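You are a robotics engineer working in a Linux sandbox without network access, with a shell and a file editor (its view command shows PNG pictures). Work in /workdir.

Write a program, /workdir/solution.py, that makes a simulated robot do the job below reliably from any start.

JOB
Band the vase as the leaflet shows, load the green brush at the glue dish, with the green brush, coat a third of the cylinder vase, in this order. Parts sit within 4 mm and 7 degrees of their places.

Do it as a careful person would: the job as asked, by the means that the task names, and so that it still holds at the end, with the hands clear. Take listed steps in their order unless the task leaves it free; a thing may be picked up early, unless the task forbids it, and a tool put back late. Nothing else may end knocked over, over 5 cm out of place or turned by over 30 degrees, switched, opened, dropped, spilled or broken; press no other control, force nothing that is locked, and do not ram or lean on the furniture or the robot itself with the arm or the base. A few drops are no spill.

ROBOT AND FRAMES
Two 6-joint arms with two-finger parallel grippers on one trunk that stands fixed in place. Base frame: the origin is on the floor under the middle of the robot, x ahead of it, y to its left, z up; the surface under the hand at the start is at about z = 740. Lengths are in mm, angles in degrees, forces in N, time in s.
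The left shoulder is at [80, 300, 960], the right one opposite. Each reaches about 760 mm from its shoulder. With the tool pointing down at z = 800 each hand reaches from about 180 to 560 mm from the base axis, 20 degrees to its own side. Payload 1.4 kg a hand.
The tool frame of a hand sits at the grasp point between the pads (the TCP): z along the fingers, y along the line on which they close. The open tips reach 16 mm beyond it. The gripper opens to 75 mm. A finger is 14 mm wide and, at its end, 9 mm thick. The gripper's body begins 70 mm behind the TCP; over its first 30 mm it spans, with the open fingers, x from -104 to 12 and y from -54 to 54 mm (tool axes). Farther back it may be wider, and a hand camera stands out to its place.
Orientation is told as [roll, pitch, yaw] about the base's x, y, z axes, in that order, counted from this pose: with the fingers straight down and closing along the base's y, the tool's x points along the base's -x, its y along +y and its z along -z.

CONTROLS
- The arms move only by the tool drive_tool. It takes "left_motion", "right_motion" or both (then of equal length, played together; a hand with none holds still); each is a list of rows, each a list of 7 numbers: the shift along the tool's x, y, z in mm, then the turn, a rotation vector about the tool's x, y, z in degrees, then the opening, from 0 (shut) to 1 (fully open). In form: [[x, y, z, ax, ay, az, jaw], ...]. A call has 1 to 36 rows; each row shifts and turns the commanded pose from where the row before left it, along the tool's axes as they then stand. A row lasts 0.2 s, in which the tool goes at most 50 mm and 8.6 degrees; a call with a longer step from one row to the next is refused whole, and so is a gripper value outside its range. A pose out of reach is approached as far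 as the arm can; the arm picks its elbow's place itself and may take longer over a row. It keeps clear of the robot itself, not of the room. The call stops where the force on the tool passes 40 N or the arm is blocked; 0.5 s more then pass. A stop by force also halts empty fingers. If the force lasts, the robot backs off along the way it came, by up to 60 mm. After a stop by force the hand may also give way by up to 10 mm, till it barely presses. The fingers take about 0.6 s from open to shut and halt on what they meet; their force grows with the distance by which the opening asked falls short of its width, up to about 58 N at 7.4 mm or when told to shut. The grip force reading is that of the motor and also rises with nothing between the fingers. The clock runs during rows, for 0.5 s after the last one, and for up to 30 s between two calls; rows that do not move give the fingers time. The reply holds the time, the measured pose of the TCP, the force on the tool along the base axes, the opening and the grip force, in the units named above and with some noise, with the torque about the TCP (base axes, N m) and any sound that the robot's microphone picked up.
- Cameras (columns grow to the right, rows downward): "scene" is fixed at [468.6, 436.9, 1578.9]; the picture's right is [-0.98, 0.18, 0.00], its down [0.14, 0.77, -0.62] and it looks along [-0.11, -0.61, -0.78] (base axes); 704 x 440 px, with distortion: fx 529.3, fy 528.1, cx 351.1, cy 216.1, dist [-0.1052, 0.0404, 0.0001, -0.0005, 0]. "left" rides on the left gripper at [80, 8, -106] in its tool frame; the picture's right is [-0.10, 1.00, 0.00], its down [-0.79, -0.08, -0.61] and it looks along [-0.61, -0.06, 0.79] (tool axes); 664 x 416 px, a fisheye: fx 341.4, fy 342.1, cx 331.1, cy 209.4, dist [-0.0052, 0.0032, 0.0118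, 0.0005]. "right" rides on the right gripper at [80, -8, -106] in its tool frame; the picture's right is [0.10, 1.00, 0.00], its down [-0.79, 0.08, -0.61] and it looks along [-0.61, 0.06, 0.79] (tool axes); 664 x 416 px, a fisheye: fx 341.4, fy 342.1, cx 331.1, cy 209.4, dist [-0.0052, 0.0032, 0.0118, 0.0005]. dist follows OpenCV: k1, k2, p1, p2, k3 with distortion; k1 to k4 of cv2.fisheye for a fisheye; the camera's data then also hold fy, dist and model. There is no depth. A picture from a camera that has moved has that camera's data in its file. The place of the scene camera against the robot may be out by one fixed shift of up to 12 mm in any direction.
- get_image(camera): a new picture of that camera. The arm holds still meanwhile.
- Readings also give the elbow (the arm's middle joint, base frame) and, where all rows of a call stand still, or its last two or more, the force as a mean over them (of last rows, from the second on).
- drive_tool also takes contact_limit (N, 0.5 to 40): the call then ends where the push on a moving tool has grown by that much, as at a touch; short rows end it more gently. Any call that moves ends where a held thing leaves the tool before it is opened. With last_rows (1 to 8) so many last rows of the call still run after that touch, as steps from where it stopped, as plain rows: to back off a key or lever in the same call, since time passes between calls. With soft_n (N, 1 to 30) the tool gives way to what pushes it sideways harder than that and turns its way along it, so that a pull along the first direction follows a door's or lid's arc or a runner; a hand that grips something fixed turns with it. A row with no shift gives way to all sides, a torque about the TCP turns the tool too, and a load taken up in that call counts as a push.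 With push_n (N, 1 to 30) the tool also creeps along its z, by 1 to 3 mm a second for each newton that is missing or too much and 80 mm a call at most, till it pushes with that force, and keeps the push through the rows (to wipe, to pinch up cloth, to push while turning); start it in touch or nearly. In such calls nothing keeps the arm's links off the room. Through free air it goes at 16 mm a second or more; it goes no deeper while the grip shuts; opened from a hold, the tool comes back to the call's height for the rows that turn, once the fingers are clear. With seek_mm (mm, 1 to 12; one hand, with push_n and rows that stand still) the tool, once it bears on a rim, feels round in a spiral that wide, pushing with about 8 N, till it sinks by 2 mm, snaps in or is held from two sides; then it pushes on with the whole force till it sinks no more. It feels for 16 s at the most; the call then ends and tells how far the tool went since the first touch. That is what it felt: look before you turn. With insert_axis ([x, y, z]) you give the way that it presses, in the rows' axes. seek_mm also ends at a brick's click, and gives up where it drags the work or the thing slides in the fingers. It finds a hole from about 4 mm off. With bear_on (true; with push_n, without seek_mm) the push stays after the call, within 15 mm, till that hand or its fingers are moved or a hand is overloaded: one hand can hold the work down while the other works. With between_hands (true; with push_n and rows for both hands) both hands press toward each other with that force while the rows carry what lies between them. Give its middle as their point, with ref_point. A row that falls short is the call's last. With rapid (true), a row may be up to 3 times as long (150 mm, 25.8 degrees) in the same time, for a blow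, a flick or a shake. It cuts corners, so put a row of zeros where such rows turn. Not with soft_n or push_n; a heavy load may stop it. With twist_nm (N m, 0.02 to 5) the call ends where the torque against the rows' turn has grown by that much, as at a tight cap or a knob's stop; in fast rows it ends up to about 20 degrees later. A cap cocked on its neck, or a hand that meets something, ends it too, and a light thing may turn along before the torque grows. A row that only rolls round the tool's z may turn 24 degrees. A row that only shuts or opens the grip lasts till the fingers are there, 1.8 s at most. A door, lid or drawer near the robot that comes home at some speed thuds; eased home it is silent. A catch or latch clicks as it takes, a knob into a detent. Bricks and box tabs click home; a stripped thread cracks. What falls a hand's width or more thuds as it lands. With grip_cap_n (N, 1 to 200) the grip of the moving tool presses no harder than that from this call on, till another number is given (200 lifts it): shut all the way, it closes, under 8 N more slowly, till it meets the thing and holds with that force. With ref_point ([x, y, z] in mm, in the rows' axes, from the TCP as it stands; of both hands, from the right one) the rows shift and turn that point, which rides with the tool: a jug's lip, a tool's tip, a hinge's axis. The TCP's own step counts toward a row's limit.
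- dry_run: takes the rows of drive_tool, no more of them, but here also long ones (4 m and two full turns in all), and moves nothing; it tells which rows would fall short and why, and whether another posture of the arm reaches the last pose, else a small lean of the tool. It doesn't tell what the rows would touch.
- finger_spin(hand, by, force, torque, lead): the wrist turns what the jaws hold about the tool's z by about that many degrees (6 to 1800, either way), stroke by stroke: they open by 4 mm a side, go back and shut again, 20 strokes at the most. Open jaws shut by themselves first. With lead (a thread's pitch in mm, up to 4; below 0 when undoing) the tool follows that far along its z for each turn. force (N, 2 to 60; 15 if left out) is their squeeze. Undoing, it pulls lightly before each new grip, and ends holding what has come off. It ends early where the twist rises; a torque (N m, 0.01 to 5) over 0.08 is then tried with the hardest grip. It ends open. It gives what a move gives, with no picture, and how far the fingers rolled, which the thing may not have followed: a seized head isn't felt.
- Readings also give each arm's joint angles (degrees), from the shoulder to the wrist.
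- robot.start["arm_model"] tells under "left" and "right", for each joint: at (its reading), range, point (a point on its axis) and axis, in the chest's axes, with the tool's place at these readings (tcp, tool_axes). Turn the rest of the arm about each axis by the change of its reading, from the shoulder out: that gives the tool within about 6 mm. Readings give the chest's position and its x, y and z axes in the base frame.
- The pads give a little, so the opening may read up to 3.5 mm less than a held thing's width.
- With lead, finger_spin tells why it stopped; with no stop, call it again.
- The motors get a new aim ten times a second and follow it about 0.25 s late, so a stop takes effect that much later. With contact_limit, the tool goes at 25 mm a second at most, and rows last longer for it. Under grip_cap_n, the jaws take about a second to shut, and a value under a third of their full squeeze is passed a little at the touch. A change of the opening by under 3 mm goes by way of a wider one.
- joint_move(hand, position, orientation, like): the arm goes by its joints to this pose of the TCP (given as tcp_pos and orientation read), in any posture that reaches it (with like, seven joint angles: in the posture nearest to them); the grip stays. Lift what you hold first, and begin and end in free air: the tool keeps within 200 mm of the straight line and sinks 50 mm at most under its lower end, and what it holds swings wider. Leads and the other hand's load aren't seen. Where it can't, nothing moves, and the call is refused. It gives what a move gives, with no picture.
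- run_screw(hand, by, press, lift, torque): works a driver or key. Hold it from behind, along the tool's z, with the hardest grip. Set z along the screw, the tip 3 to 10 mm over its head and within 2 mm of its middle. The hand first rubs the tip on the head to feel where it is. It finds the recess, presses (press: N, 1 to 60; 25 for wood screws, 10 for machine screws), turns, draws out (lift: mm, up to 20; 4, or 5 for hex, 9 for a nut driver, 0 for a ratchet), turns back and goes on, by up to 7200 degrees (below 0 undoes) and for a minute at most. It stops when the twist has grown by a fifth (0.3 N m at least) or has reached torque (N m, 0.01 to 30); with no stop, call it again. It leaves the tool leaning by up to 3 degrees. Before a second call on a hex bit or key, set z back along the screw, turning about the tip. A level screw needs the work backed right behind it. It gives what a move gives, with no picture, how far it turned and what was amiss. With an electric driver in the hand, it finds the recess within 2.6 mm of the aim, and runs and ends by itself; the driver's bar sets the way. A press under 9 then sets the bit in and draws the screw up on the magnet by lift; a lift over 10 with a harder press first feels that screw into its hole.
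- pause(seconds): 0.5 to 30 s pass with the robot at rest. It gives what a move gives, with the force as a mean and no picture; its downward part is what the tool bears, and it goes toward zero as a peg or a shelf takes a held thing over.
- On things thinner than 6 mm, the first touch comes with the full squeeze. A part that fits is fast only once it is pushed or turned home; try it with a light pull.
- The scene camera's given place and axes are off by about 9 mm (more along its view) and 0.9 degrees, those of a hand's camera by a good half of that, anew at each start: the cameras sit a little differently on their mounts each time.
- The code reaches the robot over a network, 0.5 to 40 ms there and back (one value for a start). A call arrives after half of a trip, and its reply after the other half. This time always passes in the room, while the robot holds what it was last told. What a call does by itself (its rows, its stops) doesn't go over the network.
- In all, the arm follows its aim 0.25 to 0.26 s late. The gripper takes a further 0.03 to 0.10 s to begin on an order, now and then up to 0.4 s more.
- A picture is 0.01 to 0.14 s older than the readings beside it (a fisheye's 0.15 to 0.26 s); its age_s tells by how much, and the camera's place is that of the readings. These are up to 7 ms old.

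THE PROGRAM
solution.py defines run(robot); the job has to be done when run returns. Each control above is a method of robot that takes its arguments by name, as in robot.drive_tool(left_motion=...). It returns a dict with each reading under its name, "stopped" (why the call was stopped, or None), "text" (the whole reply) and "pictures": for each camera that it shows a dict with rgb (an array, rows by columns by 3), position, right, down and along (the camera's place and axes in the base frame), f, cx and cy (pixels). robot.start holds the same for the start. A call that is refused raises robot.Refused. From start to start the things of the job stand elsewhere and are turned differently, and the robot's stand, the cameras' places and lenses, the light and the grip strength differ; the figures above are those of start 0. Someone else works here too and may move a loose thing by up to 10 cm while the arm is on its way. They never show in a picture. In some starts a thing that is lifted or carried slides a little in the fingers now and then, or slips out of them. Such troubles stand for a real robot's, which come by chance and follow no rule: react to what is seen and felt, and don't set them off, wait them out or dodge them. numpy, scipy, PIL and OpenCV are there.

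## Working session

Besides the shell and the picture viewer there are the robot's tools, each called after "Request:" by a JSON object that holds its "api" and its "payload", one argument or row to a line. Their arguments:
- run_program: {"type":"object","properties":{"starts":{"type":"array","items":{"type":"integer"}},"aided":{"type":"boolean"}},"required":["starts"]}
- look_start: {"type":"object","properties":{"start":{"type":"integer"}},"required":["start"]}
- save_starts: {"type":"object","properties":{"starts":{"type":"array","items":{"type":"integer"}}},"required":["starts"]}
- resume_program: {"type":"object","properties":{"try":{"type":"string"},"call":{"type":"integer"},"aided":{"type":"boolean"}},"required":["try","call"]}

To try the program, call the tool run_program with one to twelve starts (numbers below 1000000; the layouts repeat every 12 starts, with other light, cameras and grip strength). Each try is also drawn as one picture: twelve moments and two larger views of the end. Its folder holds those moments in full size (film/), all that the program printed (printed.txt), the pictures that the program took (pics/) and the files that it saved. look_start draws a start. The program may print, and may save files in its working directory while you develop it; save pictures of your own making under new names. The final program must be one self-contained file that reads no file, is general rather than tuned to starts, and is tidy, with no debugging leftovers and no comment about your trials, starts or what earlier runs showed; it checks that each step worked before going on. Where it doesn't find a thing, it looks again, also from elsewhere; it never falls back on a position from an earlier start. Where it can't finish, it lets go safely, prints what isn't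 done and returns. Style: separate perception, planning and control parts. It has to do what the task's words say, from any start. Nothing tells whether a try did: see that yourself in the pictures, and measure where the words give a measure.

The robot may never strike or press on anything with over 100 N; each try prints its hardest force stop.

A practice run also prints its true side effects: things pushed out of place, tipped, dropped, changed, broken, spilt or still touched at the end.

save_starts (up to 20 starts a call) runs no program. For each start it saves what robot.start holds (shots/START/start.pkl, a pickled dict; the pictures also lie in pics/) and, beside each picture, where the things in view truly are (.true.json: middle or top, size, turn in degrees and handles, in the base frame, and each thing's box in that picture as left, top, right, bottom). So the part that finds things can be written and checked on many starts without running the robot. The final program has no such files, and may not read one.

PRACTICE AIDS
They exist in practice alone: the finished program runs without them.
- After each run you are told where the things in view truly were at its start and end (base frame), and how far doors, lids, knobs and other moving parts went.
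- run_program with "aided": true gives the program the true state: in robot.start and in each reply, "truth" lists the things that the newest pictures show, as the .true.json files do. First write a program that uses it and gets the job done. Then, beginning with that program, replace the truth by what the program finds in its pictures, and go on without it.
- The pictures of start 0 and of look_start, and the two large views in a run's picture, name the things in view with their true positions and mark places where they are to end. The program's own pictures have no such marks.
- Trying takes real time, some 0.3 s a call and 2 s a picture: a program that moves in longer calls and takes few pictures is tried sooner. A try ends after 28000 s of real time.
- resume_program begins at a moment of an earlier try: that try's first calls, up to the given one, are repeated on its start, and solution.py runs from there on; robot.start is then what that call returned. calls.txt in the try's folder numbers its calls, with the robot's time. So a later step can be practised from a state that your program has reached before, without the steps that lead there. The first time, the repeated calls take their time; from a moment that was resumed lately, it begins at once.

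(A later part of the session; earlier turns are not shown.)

```bash
cd /workdir; cat src/54_grasps.py src/56_brushwork.py
```

```text
# ======================================================================================
# Planning: how to take the parts and where to build
# ======================================================================================

HOVER, LIFT = 22.0, 35.0
FINGER_GRACE = 12.0
SPINS = np.arange(0, 360, 10.0)


@dataclass
class Grasp:
    """How to take a thing: its pose in the tool frame, the range of the fingers' opening on it and their opening before,
    from how far back along them to come, and how the hand's camera may correct that pose."""
    in_hand: np.ndarray
    widths: tuple
    dislike: float = 0.0
    opening: float = FULL_OPENING
    hand: str = ""
    stand_off: float = 60.0
    spread: tuple = GRIP_SPREAD
    for_painting: bool = False

    def holds_at(self, opening):
        return self.widths[0] < opening < self.widths[1]


def hold(tilt, height, in_tool):
    """A round thing's pose in the frame of a tilted tool, where its axis at some height passes a point."""
    return pose(position=in_tool) @ inverse(pose(tool_rotation(0, tilt), height * Z))


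def clasps(kind):
    """The ways to hold a round thing across its middle."""
    widths = kind.grip_width - 3.5, kind.grip_width + 3.5
    if kind is VASE:
        for tilt in (25, 35, 45, 55):
            under_palm = (60 - kind.radius * math.sin(tilt * RAD)) / math.cos(tilt * RAD)
            yield Grasp(hold(tilt, kind.height - under_palm, -2 * X), widths, abs(tilt - 27) / 5)
        for tilt, height in itertools.product((63, 70, 77, 84, 88, 92), (64, 72, 80)):
            yield Grasp(hold(tilt, height, 7 * Z - 2 * X), widths, tilt / 6)
    else:
        for tilt, higher in itertools.product((-15, -5, 5, 15, 25, 35, 45), (0, 3)):
            yield Grasp(hold(tilt, max(kind.height - 1, 19) + higher, -4 * X), widths, abs(tilt - 30) / 4 + higher)


def pinches(band):
    """The ways to hold a band by its wall, which need less room but only serve to move it."""
    for tilt, side in itertools.product((-20, -10, 5, 20), (-1, 1)):
        yield Grasp(hold(tilt, 20, side * (band.radius - 2) * Y - 4 * X), (0.6, 13.0), abs(tilt - 10) / 6, opening=30.0)


def squared(kind, in_hand, grasp):
    """A thing's pose in the tool frame once the closing fingers have pushed it square between them."""
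    axis = in_hand[:3, 2 if kind.radius else 0]
    turned = pose(turn(turn_between(axis, axis * (1, 0, 1)))) @ in_hand
    return shifted(turned, Y * ((0 if kind is BRUSH else grasp.in_hand[1, 3]) - turned[1, 3]))


def spun(frame, spin):
    return frame @ pose(turn(spin * Z))


def depth_of_reach(kind, in_hand):
    """How far a held part can follow its axis into its seat before the vase's top nears the palm."""
    seat = SEATS[kind]
    depths = np.arange(seat.mouth - seat.rest, 0, -2.0)
    if seat.base is not VASE:
        return depths[0]
    hand = np.vstack([PLATE_BALLS, HOUSING_BALLS])
    gaps = [(drum(VASE.radius, -200, depth).at(in_hand).distance(hand[:, :3]) - hand[:, 3]).min() for depth in depths]
    return depths[np.argmax(np.array(gaps) > 3)]


def hover_of(kind):
    """How high over its goal a thing is brought. The vase may have slid far down in the fingers by then."""
    return 2 * HOVER if kind is VASE else HOVER


def best_arrival(space, kind, in_hand, frame, depth):
    """The least effort and the spin with which a held round thing can come down its axis to below a frame."""
    def effort(spin):
        end = spun(frame, spin) @ pose(position=-depth * Z) @ inverse(in_hand)
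        return space.effort([shifted(end, (depth + hover_of(kind)) * frame[:3, 2]), end, backed_off(end, 80)], grace=FINGER_GRACE)
    return min((effort(spin), spin) for spin in SPINS)


def seat_of(scene, kind, in_hand):
    """The frame of the mouth that a part's foot has to reach, and how far it then goes down."""
    seat = SEATS[kind]
    return scene.places[seat.base] @ pose(position=seat.mouth * Z), depth_of_reach(kind, in_hand)


def best_departure(space, kind, place, in_hand):
    """The least effort with which a round thing can be taken, and the spin and the stand-off for it."""
    top = max(carry(place, kind.balls[:, :3])[:, 2] + kind.balls[:, 3])
    options = []
    for spin in SPINS:
        tool = spun(place, spin) @ inverse(in_hand)
        stand_off = float(np.clip((top + 35 - tool[2, 3]) / max(-tool[2, 2], 0.01), 60, 130))
        options.append((space.effort([tool, backed_off(tool, stand_off), shifted(tool, LIFT * Z)], grace=FINGER_GRACE), spin, stand_off))
    return min(options)


def plan_grasp(scene, kind, place, grasps, space_for, site=None):
    """The easiest grasp of a round thing with which it can also be put on a site or else on its seat; or None."""
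    least, best = math.inf, None
    for grasp, hand in itertools.product(sorted(grasps, key=lambda grasp: grasp.dislike), HANDS):
        if grasp.dislike >= least:
            break
        effort, spin, stand_off = best_departure(space_for(hand, [kind], grasp.opening), kind, place, grasp.in_hand)
        effort += grasp.dislike
        if effort < least:
            goal, beside = ((site, 0.0), [kind]) if site is not None else (seat_of(scene, kind, grasp.in_hand), [kind, VASE])
            effort += best_arrival(space_for(hand, beside, grasp.opening), kind, grasp.in_hand, *goal)[0]
        if effort < least:
            least, best = effort, replace(grasp, in_hand=spun(grasp.in_hand, -spin), hand=hand, stand_off=stand_off)
    return best


def reach_from(hand, point):
    return length(np.subtract(point[:2], (60, 300 * SIDE[hand])))


def is_good_site(scene, place):
    """Whether the vase can be built up and coated on a pedestal that stands there."""
    before_leaflet = -local(scene.places[LEAFLET], place[:3, 3])[1]
    return (scene.is_level(place) and before_leaflet > 55
            and 330 < reach_from("right", place[:3, 3]) < 560 and 420 < reach_from("left", place[:3, 3]) < 670)


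def free_sites(scene, kind, place):
    """Places on the board for a thing, first those with room, in easy reach and near to where it is."""
    points = carry(scene.calibration.board, level_grid((-160, -70), (161, 71), 14.0, 0).reshape(-1, 3))
    gaps = np.min([solid.distance(points + 8 * Z) for solid in scene.solids([kind])], axis=0) - kind.radius
    ways = np.linalg.norm(points - place[:3, 3], axis=1)
    right, left = (np.array([reach_from(hand, point) for point in points]) for hand in ("right", "left"))
    strains = np.maximum(right - 490, 0) + (np.maximum(left - 600, 0) if kind is PEDESTAL else np.maximum(260 - right, 0))
    inside = np.all(np.abs(local(scene.calibration.board, points)[:, :2]) < BOARD_HALF - kind.radius - 4, axis=1)
    order = np.argsort(np.maximum(55 - gaps, 0) + 0.15 * ways + 0.5 * strains)
    sites = [flat_pose(*points[k]) for k in order if gaps[k] > 12 and inside[k]]
    return [site for site in sites if kind is not PEDESTAL or is_good_site(scene, site)]


def plan_move(scene, kind, space_for):
    """A grasp and a site that bring the pedestal to where the vase can be built, or a band to where it can be clasped."""
    for site in free_sites(scene, kind, scene.places[kind])[:24:3]:
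        if kind is PEDESTAL or plan_grasp(scene, kind, site, clasps(kind), space_for):
            grasps = clasps(kind) if kind.height > WIDE_BAND.height else [*clasps(kind), *pinches(kind)]
            grasp = plan_grasp(scene, kind, scene.places[kind], grasps, space_for, site)
            if grasp:
                return grasp, site
    return None



# ======================================================================================
# Planning: how to hold the brush, dip it and stroke with it
# ======================================================================================

PAINTER, HELPER = "left", "right"
PEN_TILT, PEN_STATION = 80.0, -62.0
END_ON_SPREAD = (1.5, 1.0, 0.0, 1.5, 3.0, 2.0)


def pen_grasps():
    """The painter's grasps: near the handle's end, with the brush nearly along the fingers and its flat face toward them."""
    poses = [pose(turn((PEN_TILT - 180) * Y) @ turn(roll * X), -3 * X) @ pose(position=-PEN_STATION * X) for roll in (90, -90)]
    return [Grasp(in_hand, (3.5, 11.0), 0.0, 40.0, PAINTER, 70.0, END_ON_SPREAD, True) for in_hand in poses]


def sunk_fingers(board, tool, opening, margin):
    """How far the fingertips are under the ground, which is the board's top within a margin around it, and how low they reach."""
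    fingers = carry_balls(tool, finger_balls(opening))
    ground = np.where(beyond_board(board, fingers[:, :3])[0] < fingers[:, 3] + margin, BOARD_Z, TABLE_Z)
    undersides = fingers[:, 2] - fingers[:, 3]
    return max((ground - undersides).max(), 0), undersides.min()


CENTRED = [(34.0, 0, 5), (25.0, 0, 5), (19.0, 0, 5)]
OFF_CENTRE = [(25.0, side * aside, margin) for side in (-1, 1) for aside, margin in ((6, 5), (8.5, 4), (9.5, 1))]


def cross_grasps(scene, hand, place, space_for, ways=CENTRED + OFF_CENTRE, count=8):
    """The few easiest grasps across its handle with which a hand can take the brush from a place.

    Each way is an opening, how far aside of the handle it is centred, and the margin kept to the board's edge."""
    board, options, grasps = scene.calibration.board, [], []
    for (opening, aside, margin), station, flip, tilt in itertools.product(ways, (10, 22, -2, 32, -18), (180, 0), (-8, 5, 18, 30, 42, 54)):
        rotation, handle = tool_rotation(heading(place[:3, 0]) + flip, tilt), carry(place, station * X)
        handle[2] = max(handle[2], on_ground(board, handle[None])[0, 2] + HANDLE_RADIUS)
        tool = pose(rotation, handle + rotation @ (0, aside, -4))
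        rise, lowest = sunk_fingers(board, tool, opening, margin)
        if handle[2] - (lowest + rise) > 3.5:
            dislike = (34 - opening) / 1.5 + abs(aside) + 5 * (5 - margin) + abs(station - 12) / 4 + abs(tilt - 15) / 8 + 3 * (flip == 0)
            options.append(Grasp(inverse(shifted(tool, max(rise - 1.5, 0) * Z)) @ place, (6.0, 14.0), dislike, opening, hand))
    spaces = {opening: space_for(hand, [BRUSH], opening) for opening, _, _ in ways}
    for grasp in sorted(options, key=lambda grasp: grasp.dislike):
        if len(grasps) == count and grasp.dislike > grasps[-1].dislike:
            break
        tool = place @ inverse(grasp.in_hand)
        grasp.dislike += spaces[grasp.opening].effort([tool, backed_off(tool, 60), shifted(tool, LIFT * Z)], grace=FINGER_GRACE)
        if grasp.dislike < math.inf:
            grasps = sorted([*grasps, grasp], key=lambda grasp: grasp.dislike)[:count]
    return grasps


def brush_places(scene, home=None):
    """Places to lay the brush: at its home or beside that, on its rests, and on free parts of the board."""
    board = scene.calibration.board

    def room_at(place):
        points = carry(place, BRUSH.balls[:, :3])
        level = np.ptp(on_ground(board, points)[:, 2]) == 0
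        return level * min(solid.distance(points).min() for solid in scene.solids([BRUSH]))

    def lying_at(points, yaws):
        return list(lying(on_ground(board, points) + HANDLE_RADIUS * Z, yaws))

    places = []
    if home is not None:
        beside = home[:3, 3] + np.outer((15, -15, 30, -30), np.cross(Z, home[:3, 0]))
        places += [home] + [place for place in lying_at(beside, [heading(home[:3, 0])]) if room_at(place) > 15]
    places += [spun(board @ BRUSH_ON_RESTS, yaw) for yaw in (0, 180)]
    free = lying_at(carry(board, level_grid((-140, -70), (141, 71), 35.0, 0).reshape(-1, 3)), np.arange(0, 360, 30))
    free = [place for place in free if room_at(place) > 25 and reach_from(HELPER, place[:3, 3]) < 520]
    return places + sorted(free, key=lambda place: -min(room_at(place), 70) + length(place[:3, 3] - board[:3, 3]) / 10)[:24]


def unrolled(brush, up):
    """The brush's frame, turned about its length till its z is as near to a direction as can be."""
    along = brush[:3, 0]
    across = unit(np.cross(up, along))
    return pose(np.c_[along, across, np.cross(along, across)], brush[:3, 3])


def plan_laying(space, in_hand, places):
    """The first place at which a hand can lay the brush from a grasp across its handle, and the tool's pose there; or None."""
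    for place in places:
        tool = unrolled(place, Z) @ inverse(unrolled(in_hand, -Z))
        if space.effort([tool, backed_off(tool, 60), shifted(tool, LIFT * Z)], grace=FINGER_GRACE) < math.inf:
            return place, tool
    return None


def drop_risk(board, brush):
    """How bad it would be if the brush slipped out at a pose: it should fall no great way, and well inside the table's near edge."""
    _, inward, height = local(board, brush[:3, 3])
    return height / 15 + max(-30 - inward, 0) / 3


def plan_handover(held, grasps, space_for):
    """A pose of the brush at which it can pass from one grasp to one of some others, and that one; or None."""
    spaces = {hand: space_for(hand, [BRUSH], 12) for hand in HANDS}
    board, rng, options = spaces[PAINTER].calibration.board, np.random.default_rng(0), []
    for grasp, _ in itertools.product(grasps, range(6000 // len(grasps))):
        yaw, slope, roll, *place = rng.uniform((-110, -20, -180, -300, -130, 60), (20, 50, 180, 100, 80, 300))
        frame = pose(turn(yaw * Z) @ turn(slope * Y) @ turn(roll * X), carry(board, place))
        margin = 20.0
        for each, share in itertools.product((held, grasp), (0, 1)):
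            if margin > 5:
                joints = solve_joints(each.hand, backed_off(frame @ inverse(each.in_hand), share * each.stand_off))
                margin = min(margin, 0 if joints is None else joint_margin(joints))
        if margin > 5 and min(solid.distance(carry(frame, BRUSH.balls[:, :3])).min() for solid in spaces[PAINTER].solids + spaces[PAINTER].ground) > 40:
            options.append((drop_risk(board, frame) - margin, frame, grasp))

    def effort(frame, grasp):
        total = grasp.dislike + drop_risk(board, frame)
        for one, other in ((held, grasp), (grasp, held)):
            joints, tool = spaces[other.hand].joints_for(frame @ inverse(other.in_hand)), frame @ inverse(one.in_hand)
            if joints is None or total == math.inf:
                return math.inf
            space = replace(spaces[one.hand], on_tool=hand_balls(one.hand, one.opening), other_arm=spaces[other.hand].balls_at(joints))
            total += space.effort([tool, backed_off(tool, one.stand_off)], least_gap=18)
        return total

    efforts = [(effort(*option[1:]), *option[1:]) for option in sorted(options, key=lambda option: option[0])[:300]]
    least, frame, grasp = min(efforts, key=lambda entry: entry[0], default=(math.inf, None, None))
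    return (frame, grasp) if least < math.inf else None


def tip_frame(in_hand):
    """The frame of the brush's tip in the painter's tool frame: x along the brush, z up the bristles' width."""
    width = in_hand[:3, 1]
    return unrolled(in_hand @ pose(position=BRUSH_TIP * X), width * np.sign(-width[0]))


def pointing(tip, yaw, slope, roll=0.0):
    return pose(turn(yaw * Z) @ turn(slope * Y) @ turn(roll * X), tip)


def brush_space(space, in_hand):
    """The painter's room where the bristles are meant to touch."""
    return replace(space, on_tool=np.vstack([hand_balls(PAINTER, 8), carry_balls(in_hand, BRUSH.balls[:-3])]))


def plan_showing(painter, helper, in_hand):
    """A pose of the brush's tip, and the helper's posture from which its camera faces the flat of the bristles; or None."""
    board, options = painter.calibration.board, []
    for x, y, z, yaw, slope in itertools.product(range(-220, 61, 70), (-70, 0, 70), (110, 170, 230, 290), range(-84, -11, 18), (12, 26)):
        tip = pointing(carry(board, (x, y, z)), yaw, slope)
        options.append((drop_risk(board, tip @ pose(position=-BRUSH_TIP * X)) + painter.effort([tip @ inverse(tip_frame(in_hand))], 30), tip))
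    for _, tip in sorted((option for option in options if option[0] < math.inf), key=lambda option: option[0]):
        space = replace(helper, other_arm=painter.balls_at(painter.joints_for(tip @ inverse(tip_frame(in_hand)))))
        joints = next(viewpoints(space, carry(tip, -70 * X), 250, 18, heading(tip[:3, 1]), leeway=16), None)
        if joints is not None and not helper.setbacks_near(joints):
            return tip, joints
    return None


DISH_FLOOR, ABOVE_DISH = 2.0, 45.0
BRUSH_PROFILE = np.vstack([np.linspace((0, 0, -10), (-28, 0, -10), 5), np.linspace((-35, 0, -8.6), (-62, 0, -4.8), 5),
                           np.linspace((-72, 0, -5.5), (-130, 0, -5.5), 6), [(0, 0, 10)]])


def room_in_dish(points):
    """How far points in the dish's frame are from its wall: inside of it or above it."""
    beyond = np.abs(points[:, :2]) - (GLUE_HALF - GLUE_CORNER)
    inside = GLUE_CORNER - np.linalg.norm(np.maximum(beyond, 0), axis=1) - np.minimum(beyond.max(1), 0)
    return np.maximum(inside - 4, points[:, 2] - DISH_HEIGHT).min()


def plan_dip(space, in_hand, dish):
    """The pose of the brush's tip, in the dish's frame, with its lower corner on the floor; or None."""
    space = replace(space, solids=[solid for solid in space.solids if solid.distance(carry(dish, 10 * Z)) > 0])
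    options = []
    for swing, slope in itertools.product(range(-60, 61, 10), range(22, 63, 5)):
        yaw = bearing_from(PAINTER, dish[:3, 3]) + swing - heading(dish[:3, 0])
        corners = [pointing(along * direction(yaw) + DISH_FLOOR * Z, yaw, slope) for along in range(-10, 41, 5)]
        tip = max((corner @ pose(position=BRUSH_HALF_WIDTH * Z) for corner in corners), key=lambda tip: room_in_dish(carry(tip, BRUSH_PROFILE)))
        room = room_in_dish(carry(tip, BRUSH_PROFILE))
        if room > 1:
            tool = dish @ tip @ inverse(tip_frame(in_hand))
            options.append((brush_space(space, in_hand).effort([tool, shifted(tool, ABOVE_DISH * Z)]) + 3 * max(9 - room, 0) + slope / 10, tip))
    least, tip = min(options, key=lambda option: option[0], default=(math.inf, None))
    return tip if least < math.inf else None


STRIPE = 12
STROKE_TOP, STROKE_BOTTOM = 120.0, 42.0
ANGLES_OF_ATTACK = [*itertools.product((14, 25, 36), (8, 18, 30, 42)), (50, 8), (50, 18)]
SKID = 0.3


@dataclass
class Stroke:
    """A stripe down the vase between its bands. The brush meets the glass at the grazing angle, whose sign tells from which side."""
    azimuth: float
    grazing: float
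    slope: float
    effort: float = math.inf

    def tool(self, in_hand, vase, height, gap, back=0.0):
        """The tool's pose with the tip at a height on the vase and a gap from it, drawn back from there along the brush.

        The tip's edge lies along the glass, with its upper and its lower end pressed a little harder from stripe to stripe.
        Pressed on, the tip skids some way round the vase, so it is aimed short of its stripe."""
        aim = self.azimuth - SKID * self.grazing
        tip = carry(vase, height * Z) + (VASE.radius + gap) * direction(aim)
        yaw = aim + math.copysign(90, self.grazing) + self.grazing
        roll = math.atan(math.sin(self.slope * RAD) * math.tan(self.grazing * RAD)) / RAD + (4 if self.azimuth // STRIPE % 2 else -4)
        return pointing(tip, yaw, self.slope, roll) @ pose(position=-back * X) @ inverse(tip_frame(in_hand))

    def pressing(self, in_hand, vase, height, harder):
        """The tool's pose that presses the tip on. High up the vase gives way; lower down the wrist has to, which it does sideways."""
        sideways = 1 + 4.5 * (STROKE_TOP - height) / (STROKE_TOP - STROKE_BOTTOM) + harder
        return self.tool(in_hand, vase, height, -4 - sideways, sideways * abs(math.sin(self.grazing * RAD)))

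    def way_out(self, in_hand, vase, height):
        return [self.tool(in_hand, vase, height, 10), self.tool(in_hand, vase, height, 18, 45)]


def plan_stroke(space, in_hand, vase, azimuth):
    """The easiest stroke down a stripe; its effort is infinite where there is none."""
    space, strokes = brush_space(space, in_hand), []
    for (grazing, slope), side in itertools.product(ANGLES_OF_ATTACK, (-1, 1)):
        stroke = Stroke(azimuth, side * grazing, slope)
        ends = [stroke.tool(in_hand, vase, height, gap, back) for gap, back in ((-10, 0), (18, 45)) for height in (STROKE_TOP, STROKE_BOTTOM)]
        stroke.effort = space.effort(ends, least_gap=8) + max(25 - grazing, 3 * (grazing - 25)) / 6 + slope / 5
        strokes.append(stroke)
    return min(strokes, key=lambda stroke: stroke.effort)


def plan_sweep(space, in_hand, vase, offset):
    """The azimuths of the stripes that the brush can reach, in their order round the vase from the side that faces away from the painter."""
    far_side = bearing_from(PAINTER, vase[:3, 3]) // STRIPE * STRIPE + offset
    return [azimuth for azimuth in far_side + np.arange(0, 360, STRIPE) if plan_stroke(space, in_hand, vase, azimuth).effort < math.inf]
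```

```bash
cd /workdir; cat src/60_control.py src/65_hands.py
```

```text
# ======================================================================================
# Control: one arm
# ======================================================================================

ROW_TIME, ROW_SHIFT, ROW_TURN, ROWS_PER_CALL = 0.2, 49.0, 8.4, 36
JOINT_SPEED = np.array([40.0, 30.0, 30.0, 45.0, 45.0, 45.0])
FRICTION = np.array([0.38, 0.0, 0.8, 0.55, 0.62, 0.68])
FRICTION_PER_NM = np.array([0.0, 0.165, 0.0, 0.0, 0.0, 0.0])
RESTING_LEAD = 0.3
LIMIT_RESERVE = np.array([2.0, 2.0, 4.0, 1.2, 3.0, 2.0])
JOINT_GIVE = np.array([0.72, 0.72, 0.72, 5.7, 5.7, 5.7])
SHOULDER, SHOULDER_LAG = 1, 0.45


class Setback(Exception):
    """A step has not gone as planned."""


class Arm:
    """Drives one arm. Its joints stick, so the command has to lead each of them by its friction."""

    def __init__(self, robot, hand, listeners):
        self.robot, self.hand, self.listeners = robot, hand, listeners
        self.joints = self.opening = None
        self.read(robot.start)
        self.command = self.joints
        self.jaw = FULL_OPENING
        self.side = np.zeros(6)
        self.bias = np.zeros(6)
        self.extra_friction = np.zeros(6)
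        self.held = self.in_hand = self.grasp = None
        self.goal, self.shunned = self.joints, []
        listeners.append(self.read)

    @property
    def posture(self):
        return Posture(self.hand, self.joints, self.side, self.opening)

    @property
    def angles(self):
        """The joints' angles as they would read without backlash."""
        return self.joints - BACKLASH * self.side

    def read(self, reply):
        joints = solve_joints(self.hand, read_pose(reply, self.hand), slack=30)
        self.joints = self.joints if joints is None else joints
        self.opening = reply[self.hand + "_opening"]

    def friction(self, joints):
        return FRICTION + self.extra_friction + FRICTION_PER_NM * np.abs(gravity_torques(link_frames(self.hand, joints)))

    def offset(self, joints):
        """How far the command has to stand from a posture to hold it, with the load in the hand."""
        if self.held is None:
            return self.bias
        frames = link_frames(self.hand, joints)
        levers = joint_jacobian(frames, self.held.middle(frames[6] @ self.in_hand))[2] / RAD / 1000
        return self.bias + JOINT_GIVE * self.held.weight * levers

    def rows(self, commands):
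        """Rows of drive_tool that pass through these postures, and the posture at the end of each."""
        rows, ends, last = [], [], self.command
        for command in np.clip(commands, JOINT_LOW - LIMIT_RESERVE, JOINT_HIGH + LIMIT_RESERVE):
            whole = difference(tool_pose(self.hand, command), tool_pose(self.hand, last))
            count = math.ceil(1.02 * max(length(whole[:3]) / ROW_SHIFT, length(whole[3:]) / ROW_TURN, 0.1))
            for end in np.linspace(last, command, count + 1)[1:]:
                step = inverse(tool_pose(self.hand, last)) @ tool_pose(self.hand, end)
                rows.append([*step[:3, 3].tolist(), *turn_vector(step[:3, :3]).tolist(), self.jaw / FULL_OPENING])
                ends.append(end)
                last = end
        return rows, ends

    def play(self, commands):
        """Send postures to the robot as they are."""
        rows, ends = self.rows(commands)
        for first in range(0, len(rows), ROWS_PER_CALL):
            batch = slice(first, first + ROWS_PER_CALL)
            try:
                reply = self.robot.drive_tool(**{self.hand + "_motion": rows[batch]})
            except self.robot.Refused as refusal:
                raise Setback(f"a move of the {self.hand} arm was refused: {refusal}") from refusal
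            for listener in self.listeners:
                listener(reply)
            self.command = ends[batch][-1]
            if reply["stopped"] or "out of reach" in reply["text"]:
                self.take_over(reply)
                raise Setback(f"the {self.hand} arm stopped: {reply['stopped'] or 'it cannot go there'}")

    def take_over(self, reply):
        """Command the arm to where a reply has it, after the robot has changed the command on its own."""
        self.command = self.joints
        with contextlib.suppress(self.robot.Refused):
            self.read(self.robot.joint_move(hand=self.hand, position=reply[self.hand + "_tcp_pos"], orientation=reply[self.hand + "_orientation"]))

    def wait(self, rows=2):
        self.play([self.command] * rows)

    def timed(self, path, speed):
        """A posture for each row along a path, with a gentle start and end, and how each joint is turning there."""
        tools = tool_pose(self.hand, path)
        steps = np.array([difference(b, a) for a, b in zip(tools, tools[1:])])
        seconds = np.max([np.linalg.norm(steps[:, :3], axis=1) / speed, np.linalg.norm(steps[:, 3:], axis=1) / min(38, speed / 3),
                          (np.abs(np.diff(path, axis=0)) / JOINT_SPEED).max(1)], axis=0)
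        clock = np.r_[0, np.cumsum(seconds + 1e-6)]
        count = math.ceil(clock[-1] / ROW_TIME) + (2 if speed > 60 else 0)
        pace = np.minimum(np.minimum(np.arange(count), np.arange(count)[::-1]) + 1, 3 if speed > 60 else 1)
        times = np.r_[0, np.cumsum(pace)] / pace.sum() * clock[-1]
        postures = np.column_stack([np.interp(times, clock, angles) for angles in path.T])
        return postures[1:], np.tanh(np.diff(postures, axis=0) * (count / 0.2) * (pace.mean() / pace)[:, None])

    def follow(self, path, speed=210.0, free=True):
        """Move along a path of postures and come to rest at its end. A move in free air also teaches the arm's sag."""
        self.goal = path[-1]
        postures, turning = self.timed(path, speed)
        friction = self.friction(postures)
        commands = postures + [self.offset(joints) for joints in postures] + (friction + BACKLASH) * turning
        side = np.clip(self.side + turning.sum(0) * 0.5, -1, 1)
        self.side = np.where(np.abs(turning[-1]) > 0.5, np.sign(turning[-1]), side)
        take_up = path[0] + self.offset(path[0]) + 0.7 * friction[0] * turning[0]
        goal = postures[-1] + BACKLASH * self.side
        self.play([take_up, *commands, commands[-1], goal + self.offset(goal) + RESTING_LEAD * friction[-1] * self.side])
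        if free and np.abs(goal - self.joints).max() > 1.5:
            self.wait()
        elif free:
            short = (goal - self.joints) * (np.abs(turning[-1]) > 0.9)
            self.bias = self.bias + 0.5 * short
            self.extra_friction = self.extra_friction + 0.08 * short * self.side

    def wiggle(self, joints, angles):
        """Bring a few joints to their angles in spite of friction, by a swing about them that dies away."""
        centre, swing = self.command.copy(), np.zeros(6)
        centre[joints] = angles + self.offset(self.joints)[joints]
        swing[joints] = self.friction(self.joints)[joints]
        self.side = np.where(swing > 0, 0, self.side)
        self.play([centre + swing * size * (-1) ** k for k, size in enumerate(np.linspace(2.8, 1.0, 12))] + [centre] * 2)

    def turn_shoulder(self, angle):
        """Turn the shoulder alone, slowly, while friction holds the other joints still."""
        lead = math.copysign(self.friction(self.joints)[SHOULDER], angle)
        start = self.joints[SHOULDER] + self.offset(self.joints)[SHOULDER] + lead
        end = start + angle + math.copysign(SHOULDER_LAG, angle)
        angles = np.r_[np.linspace(start, end, math.ceil(abs(end - start) / 0.35) + 1), end, end - 0.7 * lead]
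        commands = np.tile(self.command, (len(angles), 1))
        commands[:, SHOULDER] = angles
        self.side = np.where(np.arange(6) == SHOULDER, np.sign(angle), self.side)
        self.play(commands)

    def grip(self, opening):
        self.jaw = opening
        self.wait()


# ======================================================================================
# Control: both arms and the cameras
# ======================================================================================

class Worker:
    """Looks, and moves the arms through the scene."""

    def __init__(self, robot):
        self.robot, self.scene = robot, Scene()
        self.calibration = self.scene.calibration
        listeners = []
        self.arms = {hand: Arm(robot, hand, listeners) for hand in HANDS}

    def tool(self, hand):
        return self.calibration.tool(self.arms[hand].posture)

    def missing(self):
        held = [arm.held for arm in self.arms.values()]
        return [kind for kind in KINDS if kind not in self.scene.places and kind not in held]

    def on_tool(self, hand):
        arm = self.arms[hand]
        held = [] if arm.held is None else [carry_balls(arm.in_hand, arm.held.balls)]
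        return np.vstack([hand_balls(hand, arm.opening), *held])

    def space(self, hand, without=()):
        other = OTHER[hand]
        other_arm = body_balls(self.calibration.frames(other, self.arms[other].joints), self.on_tool(other))
        solids = self.scene.solids(without) + self.scene.unexplored(self.missing())
        return Space(self.calibration, hand, self.on_tool(hand), self.scene.ground(), solids, other_arm, self.arms[hand].shunned)

    def empty_space(self, hand, without=(), opening=FULL_OPENING):
        """The room for a hand that is open and empty, once the other one is parked."""
        other = OTHER[hand]
        parked = body_balls(link_frames(other, solve_joints(other, parking_pose(other))), hand_balls(other, FULL_OPENING))
        return replace(self.space(hand, without), on_tool=hand_balls(hand, opening), other_arm=parked)

    def view_of(self, picture, camera):
        """A picture, placed as well as is known, with the robot's own body marked in it."""
        view = View(picture)
        view.posture = self.arms[camera].posture if camera in HANDS else None
        view.pose = self.calibration.camera(view)[0]
        for hand, arm in self.arms.items():
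            if hand == camera:
                for hull in gripper_hulls(hand, arm.opening):
                    view.hide(carry(self.tool(hand), hull))
            else:
                view.hide_behind_balls(body_balls(self.calibration.frames(hand, arm.joints), hand_balls(hand, arm.opening)))
        view.hide_behind_boxes([solid for solid in TRUNK if not solid.round])
        return view

    def look(self, camera, learn=True):
        """A new view. What it shows of the board improves the calibration, unless that is to hold still."""
        view = self.view_of(self.robot.get_image(camera=camera)["pictures"][camera], camera)
        if learn and self.calibration.board_settled:
            self.calibration.learn(view)
        return view

    def try_go(self, hand, postures, space=None):
        """Go to the first of some postures to which there is a clear way."""
        space = space or self.space(hand)
        for joints in itertools.islice(postures, 5):
            path = None if joints is None else space.route(self.arms[hand].angles, joints)
            if path is not None:
                self.arms[hand].follow(path)
                return True
        return False

    def go(self, hand, tool):
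        if not self.try_go(hand, [self.calibration.joints_for(hand, tool, slack=1.5)]):
            raise Setback(f"there is no clear way for the {hand} hand")

    def slide(self, hand, tool, speed=50.0, free=True):
        """Move the tool in a straight line, to one pose or through several."""
        path, space = [self.arms[hand].angles], self.space(hand)
        for corner in np.reshape(tool, (-1, 4, 4)):
            leg = space.line(path[-1], corner, 3)
            if leg is None:
                raise Setback(f"the {hand} hand cannot reach that far")
            path.extend(leg[1:])
        self.arms[hand].follow(np.array(path), speed, free)

    def reach(self, hand, tool):
        """Slide to a pose, and once more if the joints have stuck short of it."""
        for speed, free, good_enough in ((40, True, 2.0), (20, False, 7.0)):
            self.slide(hand, tool, speed, free)
            if length(difference(self.tool(hand), tool)[:3]) < good_enough:
                return
        raise Setback(f"something holds the {hand} hand back")

    def withdraw(self, hand, distance):
        """Draw a hand back along its fingers, as far as it can up to a distance."""
        space, arm = self.space(hand), self.arms[hand]
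        for share in (1.0, 0.7, 0.4):
            path = space.line(arm.angles, backed_off(self.tool(hand), share * distance))
            if path is not None and space.clearance(path[-1]) > min(space.clearance(path[0]), 5):
                return arm.follow(path, 80)

    def back_out(self, hand):
        """Take a hand that is near something straight away from it. A part may be on its seat, so it only goes up."""
        space, arm, tool = self.space(hand), self.arms[hand], self.tool(hand)
        gap = space.clearance(arm.angles)
        ways = [Z] if arm.held in (PEDESTAL, *SEATS) else [-tool[:3, 2], Z]
        for way, distance in itertools.product(ways, (90, 130, 50)):
            path = space.line(arm.angles, shifted(tool, distance * way))
            if gap < 20 and path is not None and space.clearance(path[-1]) > max(gap + 3, -5 if arm.held else -math.inf):
                return arm.follow(path, 70)

    def is_parked(self, hand):
        return length(difference(self.tool(hand), parking_pose(hand))[:3]) < 25

    def park(self, hand):
        if not self.is_parked(hand):
            self.go(hand, parking_pose(hand))

    def park_both(self):
        """Park the hands in whichever order leaves them a way."""
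        with contextlib.suppress(Setback):
            self.park("left")
        self.park("right")
        self.park("left")

    def look_at(self, hand, point, distance, elevation, space=None):
        """A view of a point from about this distance and height, or None where the hand cannot get one."""
        space = space or self.space(hand)
        return self.look(hand) if self.try_go(hand, viewpoints(space, point, distance, elevation)) else None

    def descent(self, hand, point):
        """How a point on the tool moves per degree of each joint, and per mm that the shoulder alone lowers it."""
        slopes = joint_jacobian(self.calibration.frames(hand, self.arms[hand].joints), point)[:3]
        return slopes, slopes[:, SHOULDER] / -slopes[2, SHOULDER]

    def nudge(self, hand, point, shift, within):
        """Shift a point on the tool sideways, by tenths of a mm, counted across the way that it will descend."""
        arm = self.arms[hand]
        on_tool, goal = local(self.tool(hand), point), point + shift
        slopes, downward = self.descent(hand, point)
        across = np.c_[np.eye(2), downward[:2]]
        pairs = ([3, 4], [2, 4], [3, 0], [2, 0])
        joints = next((pair for pair in pairs if np.linalg.svd(across @ slopes[:, pair])[1][-1] > 1.3), pairs[-1])
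        trim = np.zeros(2)
        for _ in range(3):
            miss = across @ (goal - carry(self.tool(hand), on_tool))
            if length(miss) < within:
                break
            angles = arm.angles[joints] + np.linalg.solve(across @ slopes[:, joints], miss)
            arm.wiggle(joints, angles + trim)
            trim += 0.6 * (angles - arm.angles[joints])

    def lower(self, hand, point, distance):
        """Lower a point on the tool by the shoulder alone, till it is there or meets something. Tells how far it went."""
        on_tool, travel = local(self.tool(hand), point), 0.0
        for _ in range(3):
            self.arms[hand].turn_shoulder((travel - distance) / self.descent(hand, point)[0][2, SHOULDER])
            before, travel = travel, point[2] - carry(self.tool(hand), on_tool)[2]
            if (distance - travel) * np.sign(distance) < 3 or abs(travel - before) < 1.5:
                break
        return travel
```

```bash
cd /workdir; cat src/00_head.py src/10_geometry.py src/12_solids.py src/20_body.py
```

```text
"""Band the vase as the leaflet shows, load the green brush with glue and coat a third of the vase.

Parts of this file: geometry, the robot's body, perception, planning, control, and the job.
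Lengths are in mm and angles in degrees; a pose is a 4 x 4 matrix in the base frame.
"""
import contextlib
import copy
import itertools
import math
from dataclasses import dataclass, field, replace
from typing import Callable

import cv2
import numpy as np
from scipy.ndimage import maximum_filter
from scipy.spatial.transform import Rotation


# ======================================================================================
# Geometry
# ======================================================================================

X, Y, Z = np.eye(3)
RAD = math.pi / 180


def unit(v):
    v = np.asarray(v, float)
    return v / np.maximum(np.linalg.norm(v, axis=-1, keepdims=True), 1e-9)


def dot(a, b):
    return np.einsum("...k,...k", a, b)


def length(v):
    return float(np.linalg.norm(v))


def turn(vector):
    """Rotation matrix of a rotation vector."""
    return cv2.Rodrigues(np.asarray(vector, float) * RAD)[0]


def turn_vector(rotation):
    return Rotation.from_matrix(rotation).as_rotvec(degrees=True)


def turn_between(a, b):
    """Rotation vector of the shortest turn that takes direction a to direction b."""
    return unit(np.cross(a, b)) * angle_between(a, b)


def angle_between(a, b):
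    return math.degrees(math.atan2(length(np.cross(a, b)), float(np.dot(a, b))))


def heading(v):
    return math.degrees(math.atan2(v[1], v[0]))


def direction(yaw):
    return np.array([math.cos(yaw * RAD), math.sin(yaw * RAD), 0.0])


def wrap(angle):
    return (angle + 180) % 360 - 180


def pose(rotation=np.eye(3), position=(0, 0, 0)):
    matrix = np.eye(4)
    matrix[:3, :3] = rotation
    matrix[:3, 3] = position
    return matrix


def flat_pose(x, y, z, yaw=0.0):
    return pose(turn(yaw * Z), (x, y, z))


def inverse(frame):
    return pose(frame[:3, :3].T, -frame[:3, :3].T @ frame[:3, 3])


def carry(frame, points):
    """Points given in a frame, in the frame's parent."""
    return np.asarray(points, float) @ frame[:3, :3].T + frame[:3, 3]


def local(frame, points):
    """Points given in a frame's parent, in the frame."""
    return (np.asarray(points, float) - frame[:3, 3]) @ frame[:3, :3]


def shifted(frame, shift):
    return pose(frame[:3, :3], frame[:3, 3] + shift)


def nudged(frame, step):
    """A frame shifted by step[:3] and turned about its own origin by step[3:], in parent axes."""
    return pose(turn(step[3:]) @ frame[:3, :3], frame[:3, 3] + step[:3])


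def difference(frame, origin):
    """The step that nudges origin to frame."""
    return np.r_[frame[:3, 3] - origin[:3, 3], turn_vector(frame[:3, :3] @ origin[:3, :3].T)]


def transport(source, target):
    """Matrix that restates a small rigid step about one point as a step about another."""
    matrix = np.eye(6)
    matrix[:3, 3:] = np.cross(np.eye(3), np.asarray(target) - source).T * RAD
    return matrix


def blend(a, b, share):
    return nudged(a, difference(b, a) * share)


def tilt_of(frame):
    return angle_between(frame[:3, 2], Z)

@dataclass
class Solid:
    """A box, or a cylinder about z with the radius half[0], centred on its frame."""
    frame: np.ndarray
    half: np.ndarray
    round: bool = False
    opaque: bool = True

    def distance(self, points):
        p = np.abs(local(self.frame, points))
        if self.round:
            p = np.stack([np.hypot(p[..., 0], p[..., 1]), np.zeros(p.shape[:-1]), p[..., 2]], -1)
        beyond = p - self.half
        outside = np.maximum(beyond, 0)
        return np.sqrt(dot(outside, outside)) + np.minimum(beyond.max(-1), 0)

    def at(self, frame):
        return replace(self, frame=frame @ self.frame)


def block(low, high):
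    return Solid(pose(position=np.add(low, high) / 2), np.subtract(high, low) / 2)


def drum(radius, bottom, top):
    return Solid(pose(position=(bottom + top) / 2 * Z), np.array([radius, radius, (top - bottom) / 2]), True)



# ======================================================================================
# The robot's body
# ======================================================================================

HANDS = ("left", "right")
SIDE = {"left": 1, "right": -1}
OTHER = {"left": "right", "right": "left"}
FULL_OPENING = 75.0
FINGERS_DOWN = np.diag([-1.0, 1.0, -1.0])

UPPER_ARM, FOREARM, WRIST_LINK = 264.0, np.array([-60.0, 0.0, 245.0]), 73.8
WRIST_TO_TCP = np.array([44.2, 0.0, 166.5])
JOINT_AXES = np.array([Z, Y, Y, Y, X, Z])
JOINT_SKEWS = np.cross(np.eye(3), JOINT_AXES[:, None])
JOINT_ZERO = np.array([0, 0, 0, 0, 90.0, 0])
JOINT_LOW = np.array([-145.0, -85.0, 22.0, -85.0, 6.0, -115.0])
JOINT_HIGH = np.array([145.0, 115.0, 170.0, 86.0, 174.0, 115.0])
LINK_MASSES = np.array([0.0, 1.0, 0.9, 0.45, 0.35, 0.55])
LINK_CENTRES = np.array([(0, 0, 0, 1), (0, 0, 132, 1), (-50, 0, 130, 1), (20, 0, 50, 1), (0, 0, 30, 1), (0, 0, 70, 1)], float)


def tool_rotation(yaw, tilt=0.0, lean=0.0):
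    """Fingers down with the camera behind them as seen along `yaw`, then tilted that way and leant to its left."""
    return turn(yaw * Z) @ turn(-tilt * Y) @ turn(lean * X) @ FINGERS_DOWN


def read_pose(reply, hand):
    rotation = Rotation.from_euler("xyz", reply[hand + "_orientation"], degrees=True).as_matrix()
    return pose(rotation @ FINGERS_DOWN, reply[hand + "_tcp_pos"])


def link_frames(hand, joints):
    """Frames of the six joints and of the tool, for one posture or an array of them.

    Both arms count their angles as the right one does."""
    angles = (np.asarray(joints) - JOINT_ZERO)[..., None, None] * RAD
    frames = np.zeros(angles.shape[:-3] + (7, 4, 4)) + np.eye(4)
    frames[..., :6, :3, :3] += np.sin(angles) * JOINT_SKEWS + (1 - np.cos(angles)) * (JOINT_SKEWS @ JOINT_SKEWS)
    frames[..., :3, 3] = [(60, 300 * SIDE[hand], 960), 20 * X, UPPER_ARM * Z, FOREARM, WRIST_LINK * Z, 0 * Z, WRIST_TO_TCP]
    for link in range(1, 7):
        frames[..., link, :, :] = frames[..., link - 1, :, :] @ frames[..., link, :, :]
    return frames


def tool_pose(hand, joints):
    return link_frames(hand, joints)[..., 6, :, :]


def solve_joints(hand, tool, slack=0.0):
    """Joint angles that give a tool pose, or None where it is out of reach."""
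    wrist = carry(tool, -WRIST_TO_TCP) - (60, 300 * SIDE[hand], 960)
    swing = heading(wrist)
    rotation = turn(-swing * Z) @ tool[:3, :3]
    pitch = math.atan2(rotation[0, 2], rotation[2, 2]) % (2 * math.pi)
    out = math.hypot(wrist[0], wrist[1]) - 20 - WRIST_LINK * math.sin(pitch)
    up = wrist[2] - WRIST_LINK * math.cos(pitch)
    fore = math.hypot(FOREARM[0], FOREARM[2])
    cosine = (out ** 2 + up ** 2 - UPPER_ARM ** 2 - fore ** 2) / (2 * UPPER_ARM * fore)
    if abs(cosine) > 1:
        return None
    bend = math.acos(cosine)
    shoulder = math.atan2(out, up) - math.atan2(fore * math.sin(bend), UPPER_ARM + fore * cosine)
    elbow = bend + math.atan2(-FOREARM[0], FOREARM[2])
    sideways = math.asin(min(max(-rotation[1, 2], -1), 1))
    roll = math.atan2(rotation[1, 0], rotation[1, 1])
    joints = np.r_[swing, np.degrees([shoulder, elbow, pitch - shoulder - elbow, sideways, roll])] + JOINT_ZERO
    return joints if np.all(joints >= JOINT_LOW - slack) and np.all(joints <= JOINT_HIGH + slack) else None


def joint_jacobian(frames, point):
    """Step of a frame at `point` on the tool per degree of each joint."""
    axes = np.einsum("jab,jb->ja", frames[:6, :3, :3], JOINT_AXES)
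    return np.r_[np.cross(axes, point - frames[:6, :3, 3]).T * RAD, axes.T]


def gravity_torques(frames):
    """The arm's own weight on each joint, in N m."""
    axes = np.einsum("...jab,jb->...ja", frames[..., :6, :3, :3], JOINT_AXES)
    centres = np.einsum("...jab,jb->...ja", frames[..., :6, :3, :], LINK_CENTRES)
    moments = np.cumsum((centres * LINK_MASSES[:, None])[..., ::-1, :], axis=-2)[..., ::-1, :]
    levers = moments - frames[..., :6, :3, 3] * np.cumsum(LINK_MASSES[::-1])[::-1, None]
    return -9.81e-3 * (axes[..., 0] * levers[..., 1] - axes[..., 1] * levers[..., 0])


def nominal_mount(hand):
    """The hand camera's pose in the tool frame."""
    side = SIDE[hand]
    axes = [[-0.0974 * side, 0.9952, 0], [-0.7871, -0.0769 * side, -0.612], [-0.6091, -0.0597 * side, 0.7908]]
    left, _, right = np.linalg.svd(np.transpose(axes))
    return pose(left @ right, (79.5, 7.75 * side, -107.1))


def box_points(xs, ys, zs):
    return np.array(list(itertools.product(xs, ys, zs)), float)


def gripper_hulls(hand, opening):
    """Convex pieces that cover the gripper as its own camera sees it, in the tool frame."""
    tip = [(7.5, 0, 15.5), (7.5, 2.2, 14.5), (-4, 0, 15.5), (-16.4, 0, 1.6)]
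    waist = [(7.5, 0, -12.7), (7.5, 6.8, -12.7), (-25.5, 0, -12.7)]
    root = [(7.5, 22.5, -50.5), (7.5, 26, -68), (7.5, 0, -68), (-62, 0, -68), (-62, 26, -68)]
    hulls = [(np.array(piece) + opening / 2 * Y) * [1, side, 1] for piece in (tip + waist, waist + root) for side in (-1, 1)]
    bar = box_points((0, 7.5), SIDE[hand] * (opening / 2 + np.linspace(-36, 26, 6)), (-64, -76))
    return hulls + [bar, box_points((-100, 1), np.linspace(-50, 50, 7), (-70.5, -100))]


def ball_row(a, b, count):
    """Balls (x, y, z, radius) evenly from one to another."""
    return np.linspace(a, b, count)


FINGER_BALLS = np.vstack([ball_row((5, 1.5, 13, 2.5), (-2, 1.5, 13, 2.5), 2), ball_row((4, 2, 5, 3.5), (-10, 2, 5, 3), 3),
                          ball_row((3, 3, -4, 4), (-16, 2, -4, 4), 3), ball_row((3, 4, -14, 5), (-22, 4, -14, 5), 3),
                          ball_row((0, 7, -28, 8), (-28, 7, -28, 8), 3), ball_row((-4, 12, -46, 12), (-42, 12, -46, 12), 3),
                          ball_row((-5, 14, -62, 13), (-70, 14, -62, 13), 4)])
PLATE_BALLS = np.c_[box_points((-90, -61, -32, -3), (-39, -13, 13, 39), [-82]), np.full(16, 16.0)]
HOUSING_BALLS = ball_row((-44, 0, -112, 34), (-44, 0, -166, 34), 3)
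ARM_BALLS = {1: ball_row((0, 0, 80, 50), (0, 0, 264, 55), 5),
             2: ball_row((-55, 0, 30, 45), (-60, 0, 245, 40), 6),
             3: np.array([(-35, 0, 35, 36), (-58, 0, 74, 38)], float)}


def finger_balls(opening):
    finger = FINGER_BALLS + [0, opening / 2, 0, 0]
    return np.vstack([finger, finger * [1, -1, 1, 1]])


def palm_balls(hand):
    camera = np.vstack([ball_row((5, 0, -126, 10), (62, 6 * SIDE[hand], -114, 10), 4), (85, 8 * SIDE[hand], -112, 20)])
    return np.vstack([PLATE_BALLS, HOUSING_BALLS, camera])


def hand_balls(hand, opening):
    """Balls that fill the gripper and its camera, in the tool frame."""
    return np.vstack([finger_balls(opening), palm_balls(hand)])


def carry_balls(frame, balls):
    return np.c_[carry(frame, balls[:, :3]), balls[:, 3]]


def backed_off(tool, distance):
    return tool @ pose(position=-distance * Z)


def body_balls(frames, on_tool):
    """The arm's balls and those on the tool in the base frame, for one posture's frames or an array of them."""
    placed = []
    for link, balls in [*ARM_BALLS.items(), (6, on_tool)]:
        centres = balls[:, :3] @ np.swapaxes(frames[..., link, :3, :3], -1, -2) + frames[..., link, None, :3, 3]
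        placed.append(np.concatenate([centres, np.broadcast_to(balls[:, 3:], centres.shape[:-1] + (1,))], axis=-1))
    return np.concatenate(placed, axis=-2)
```

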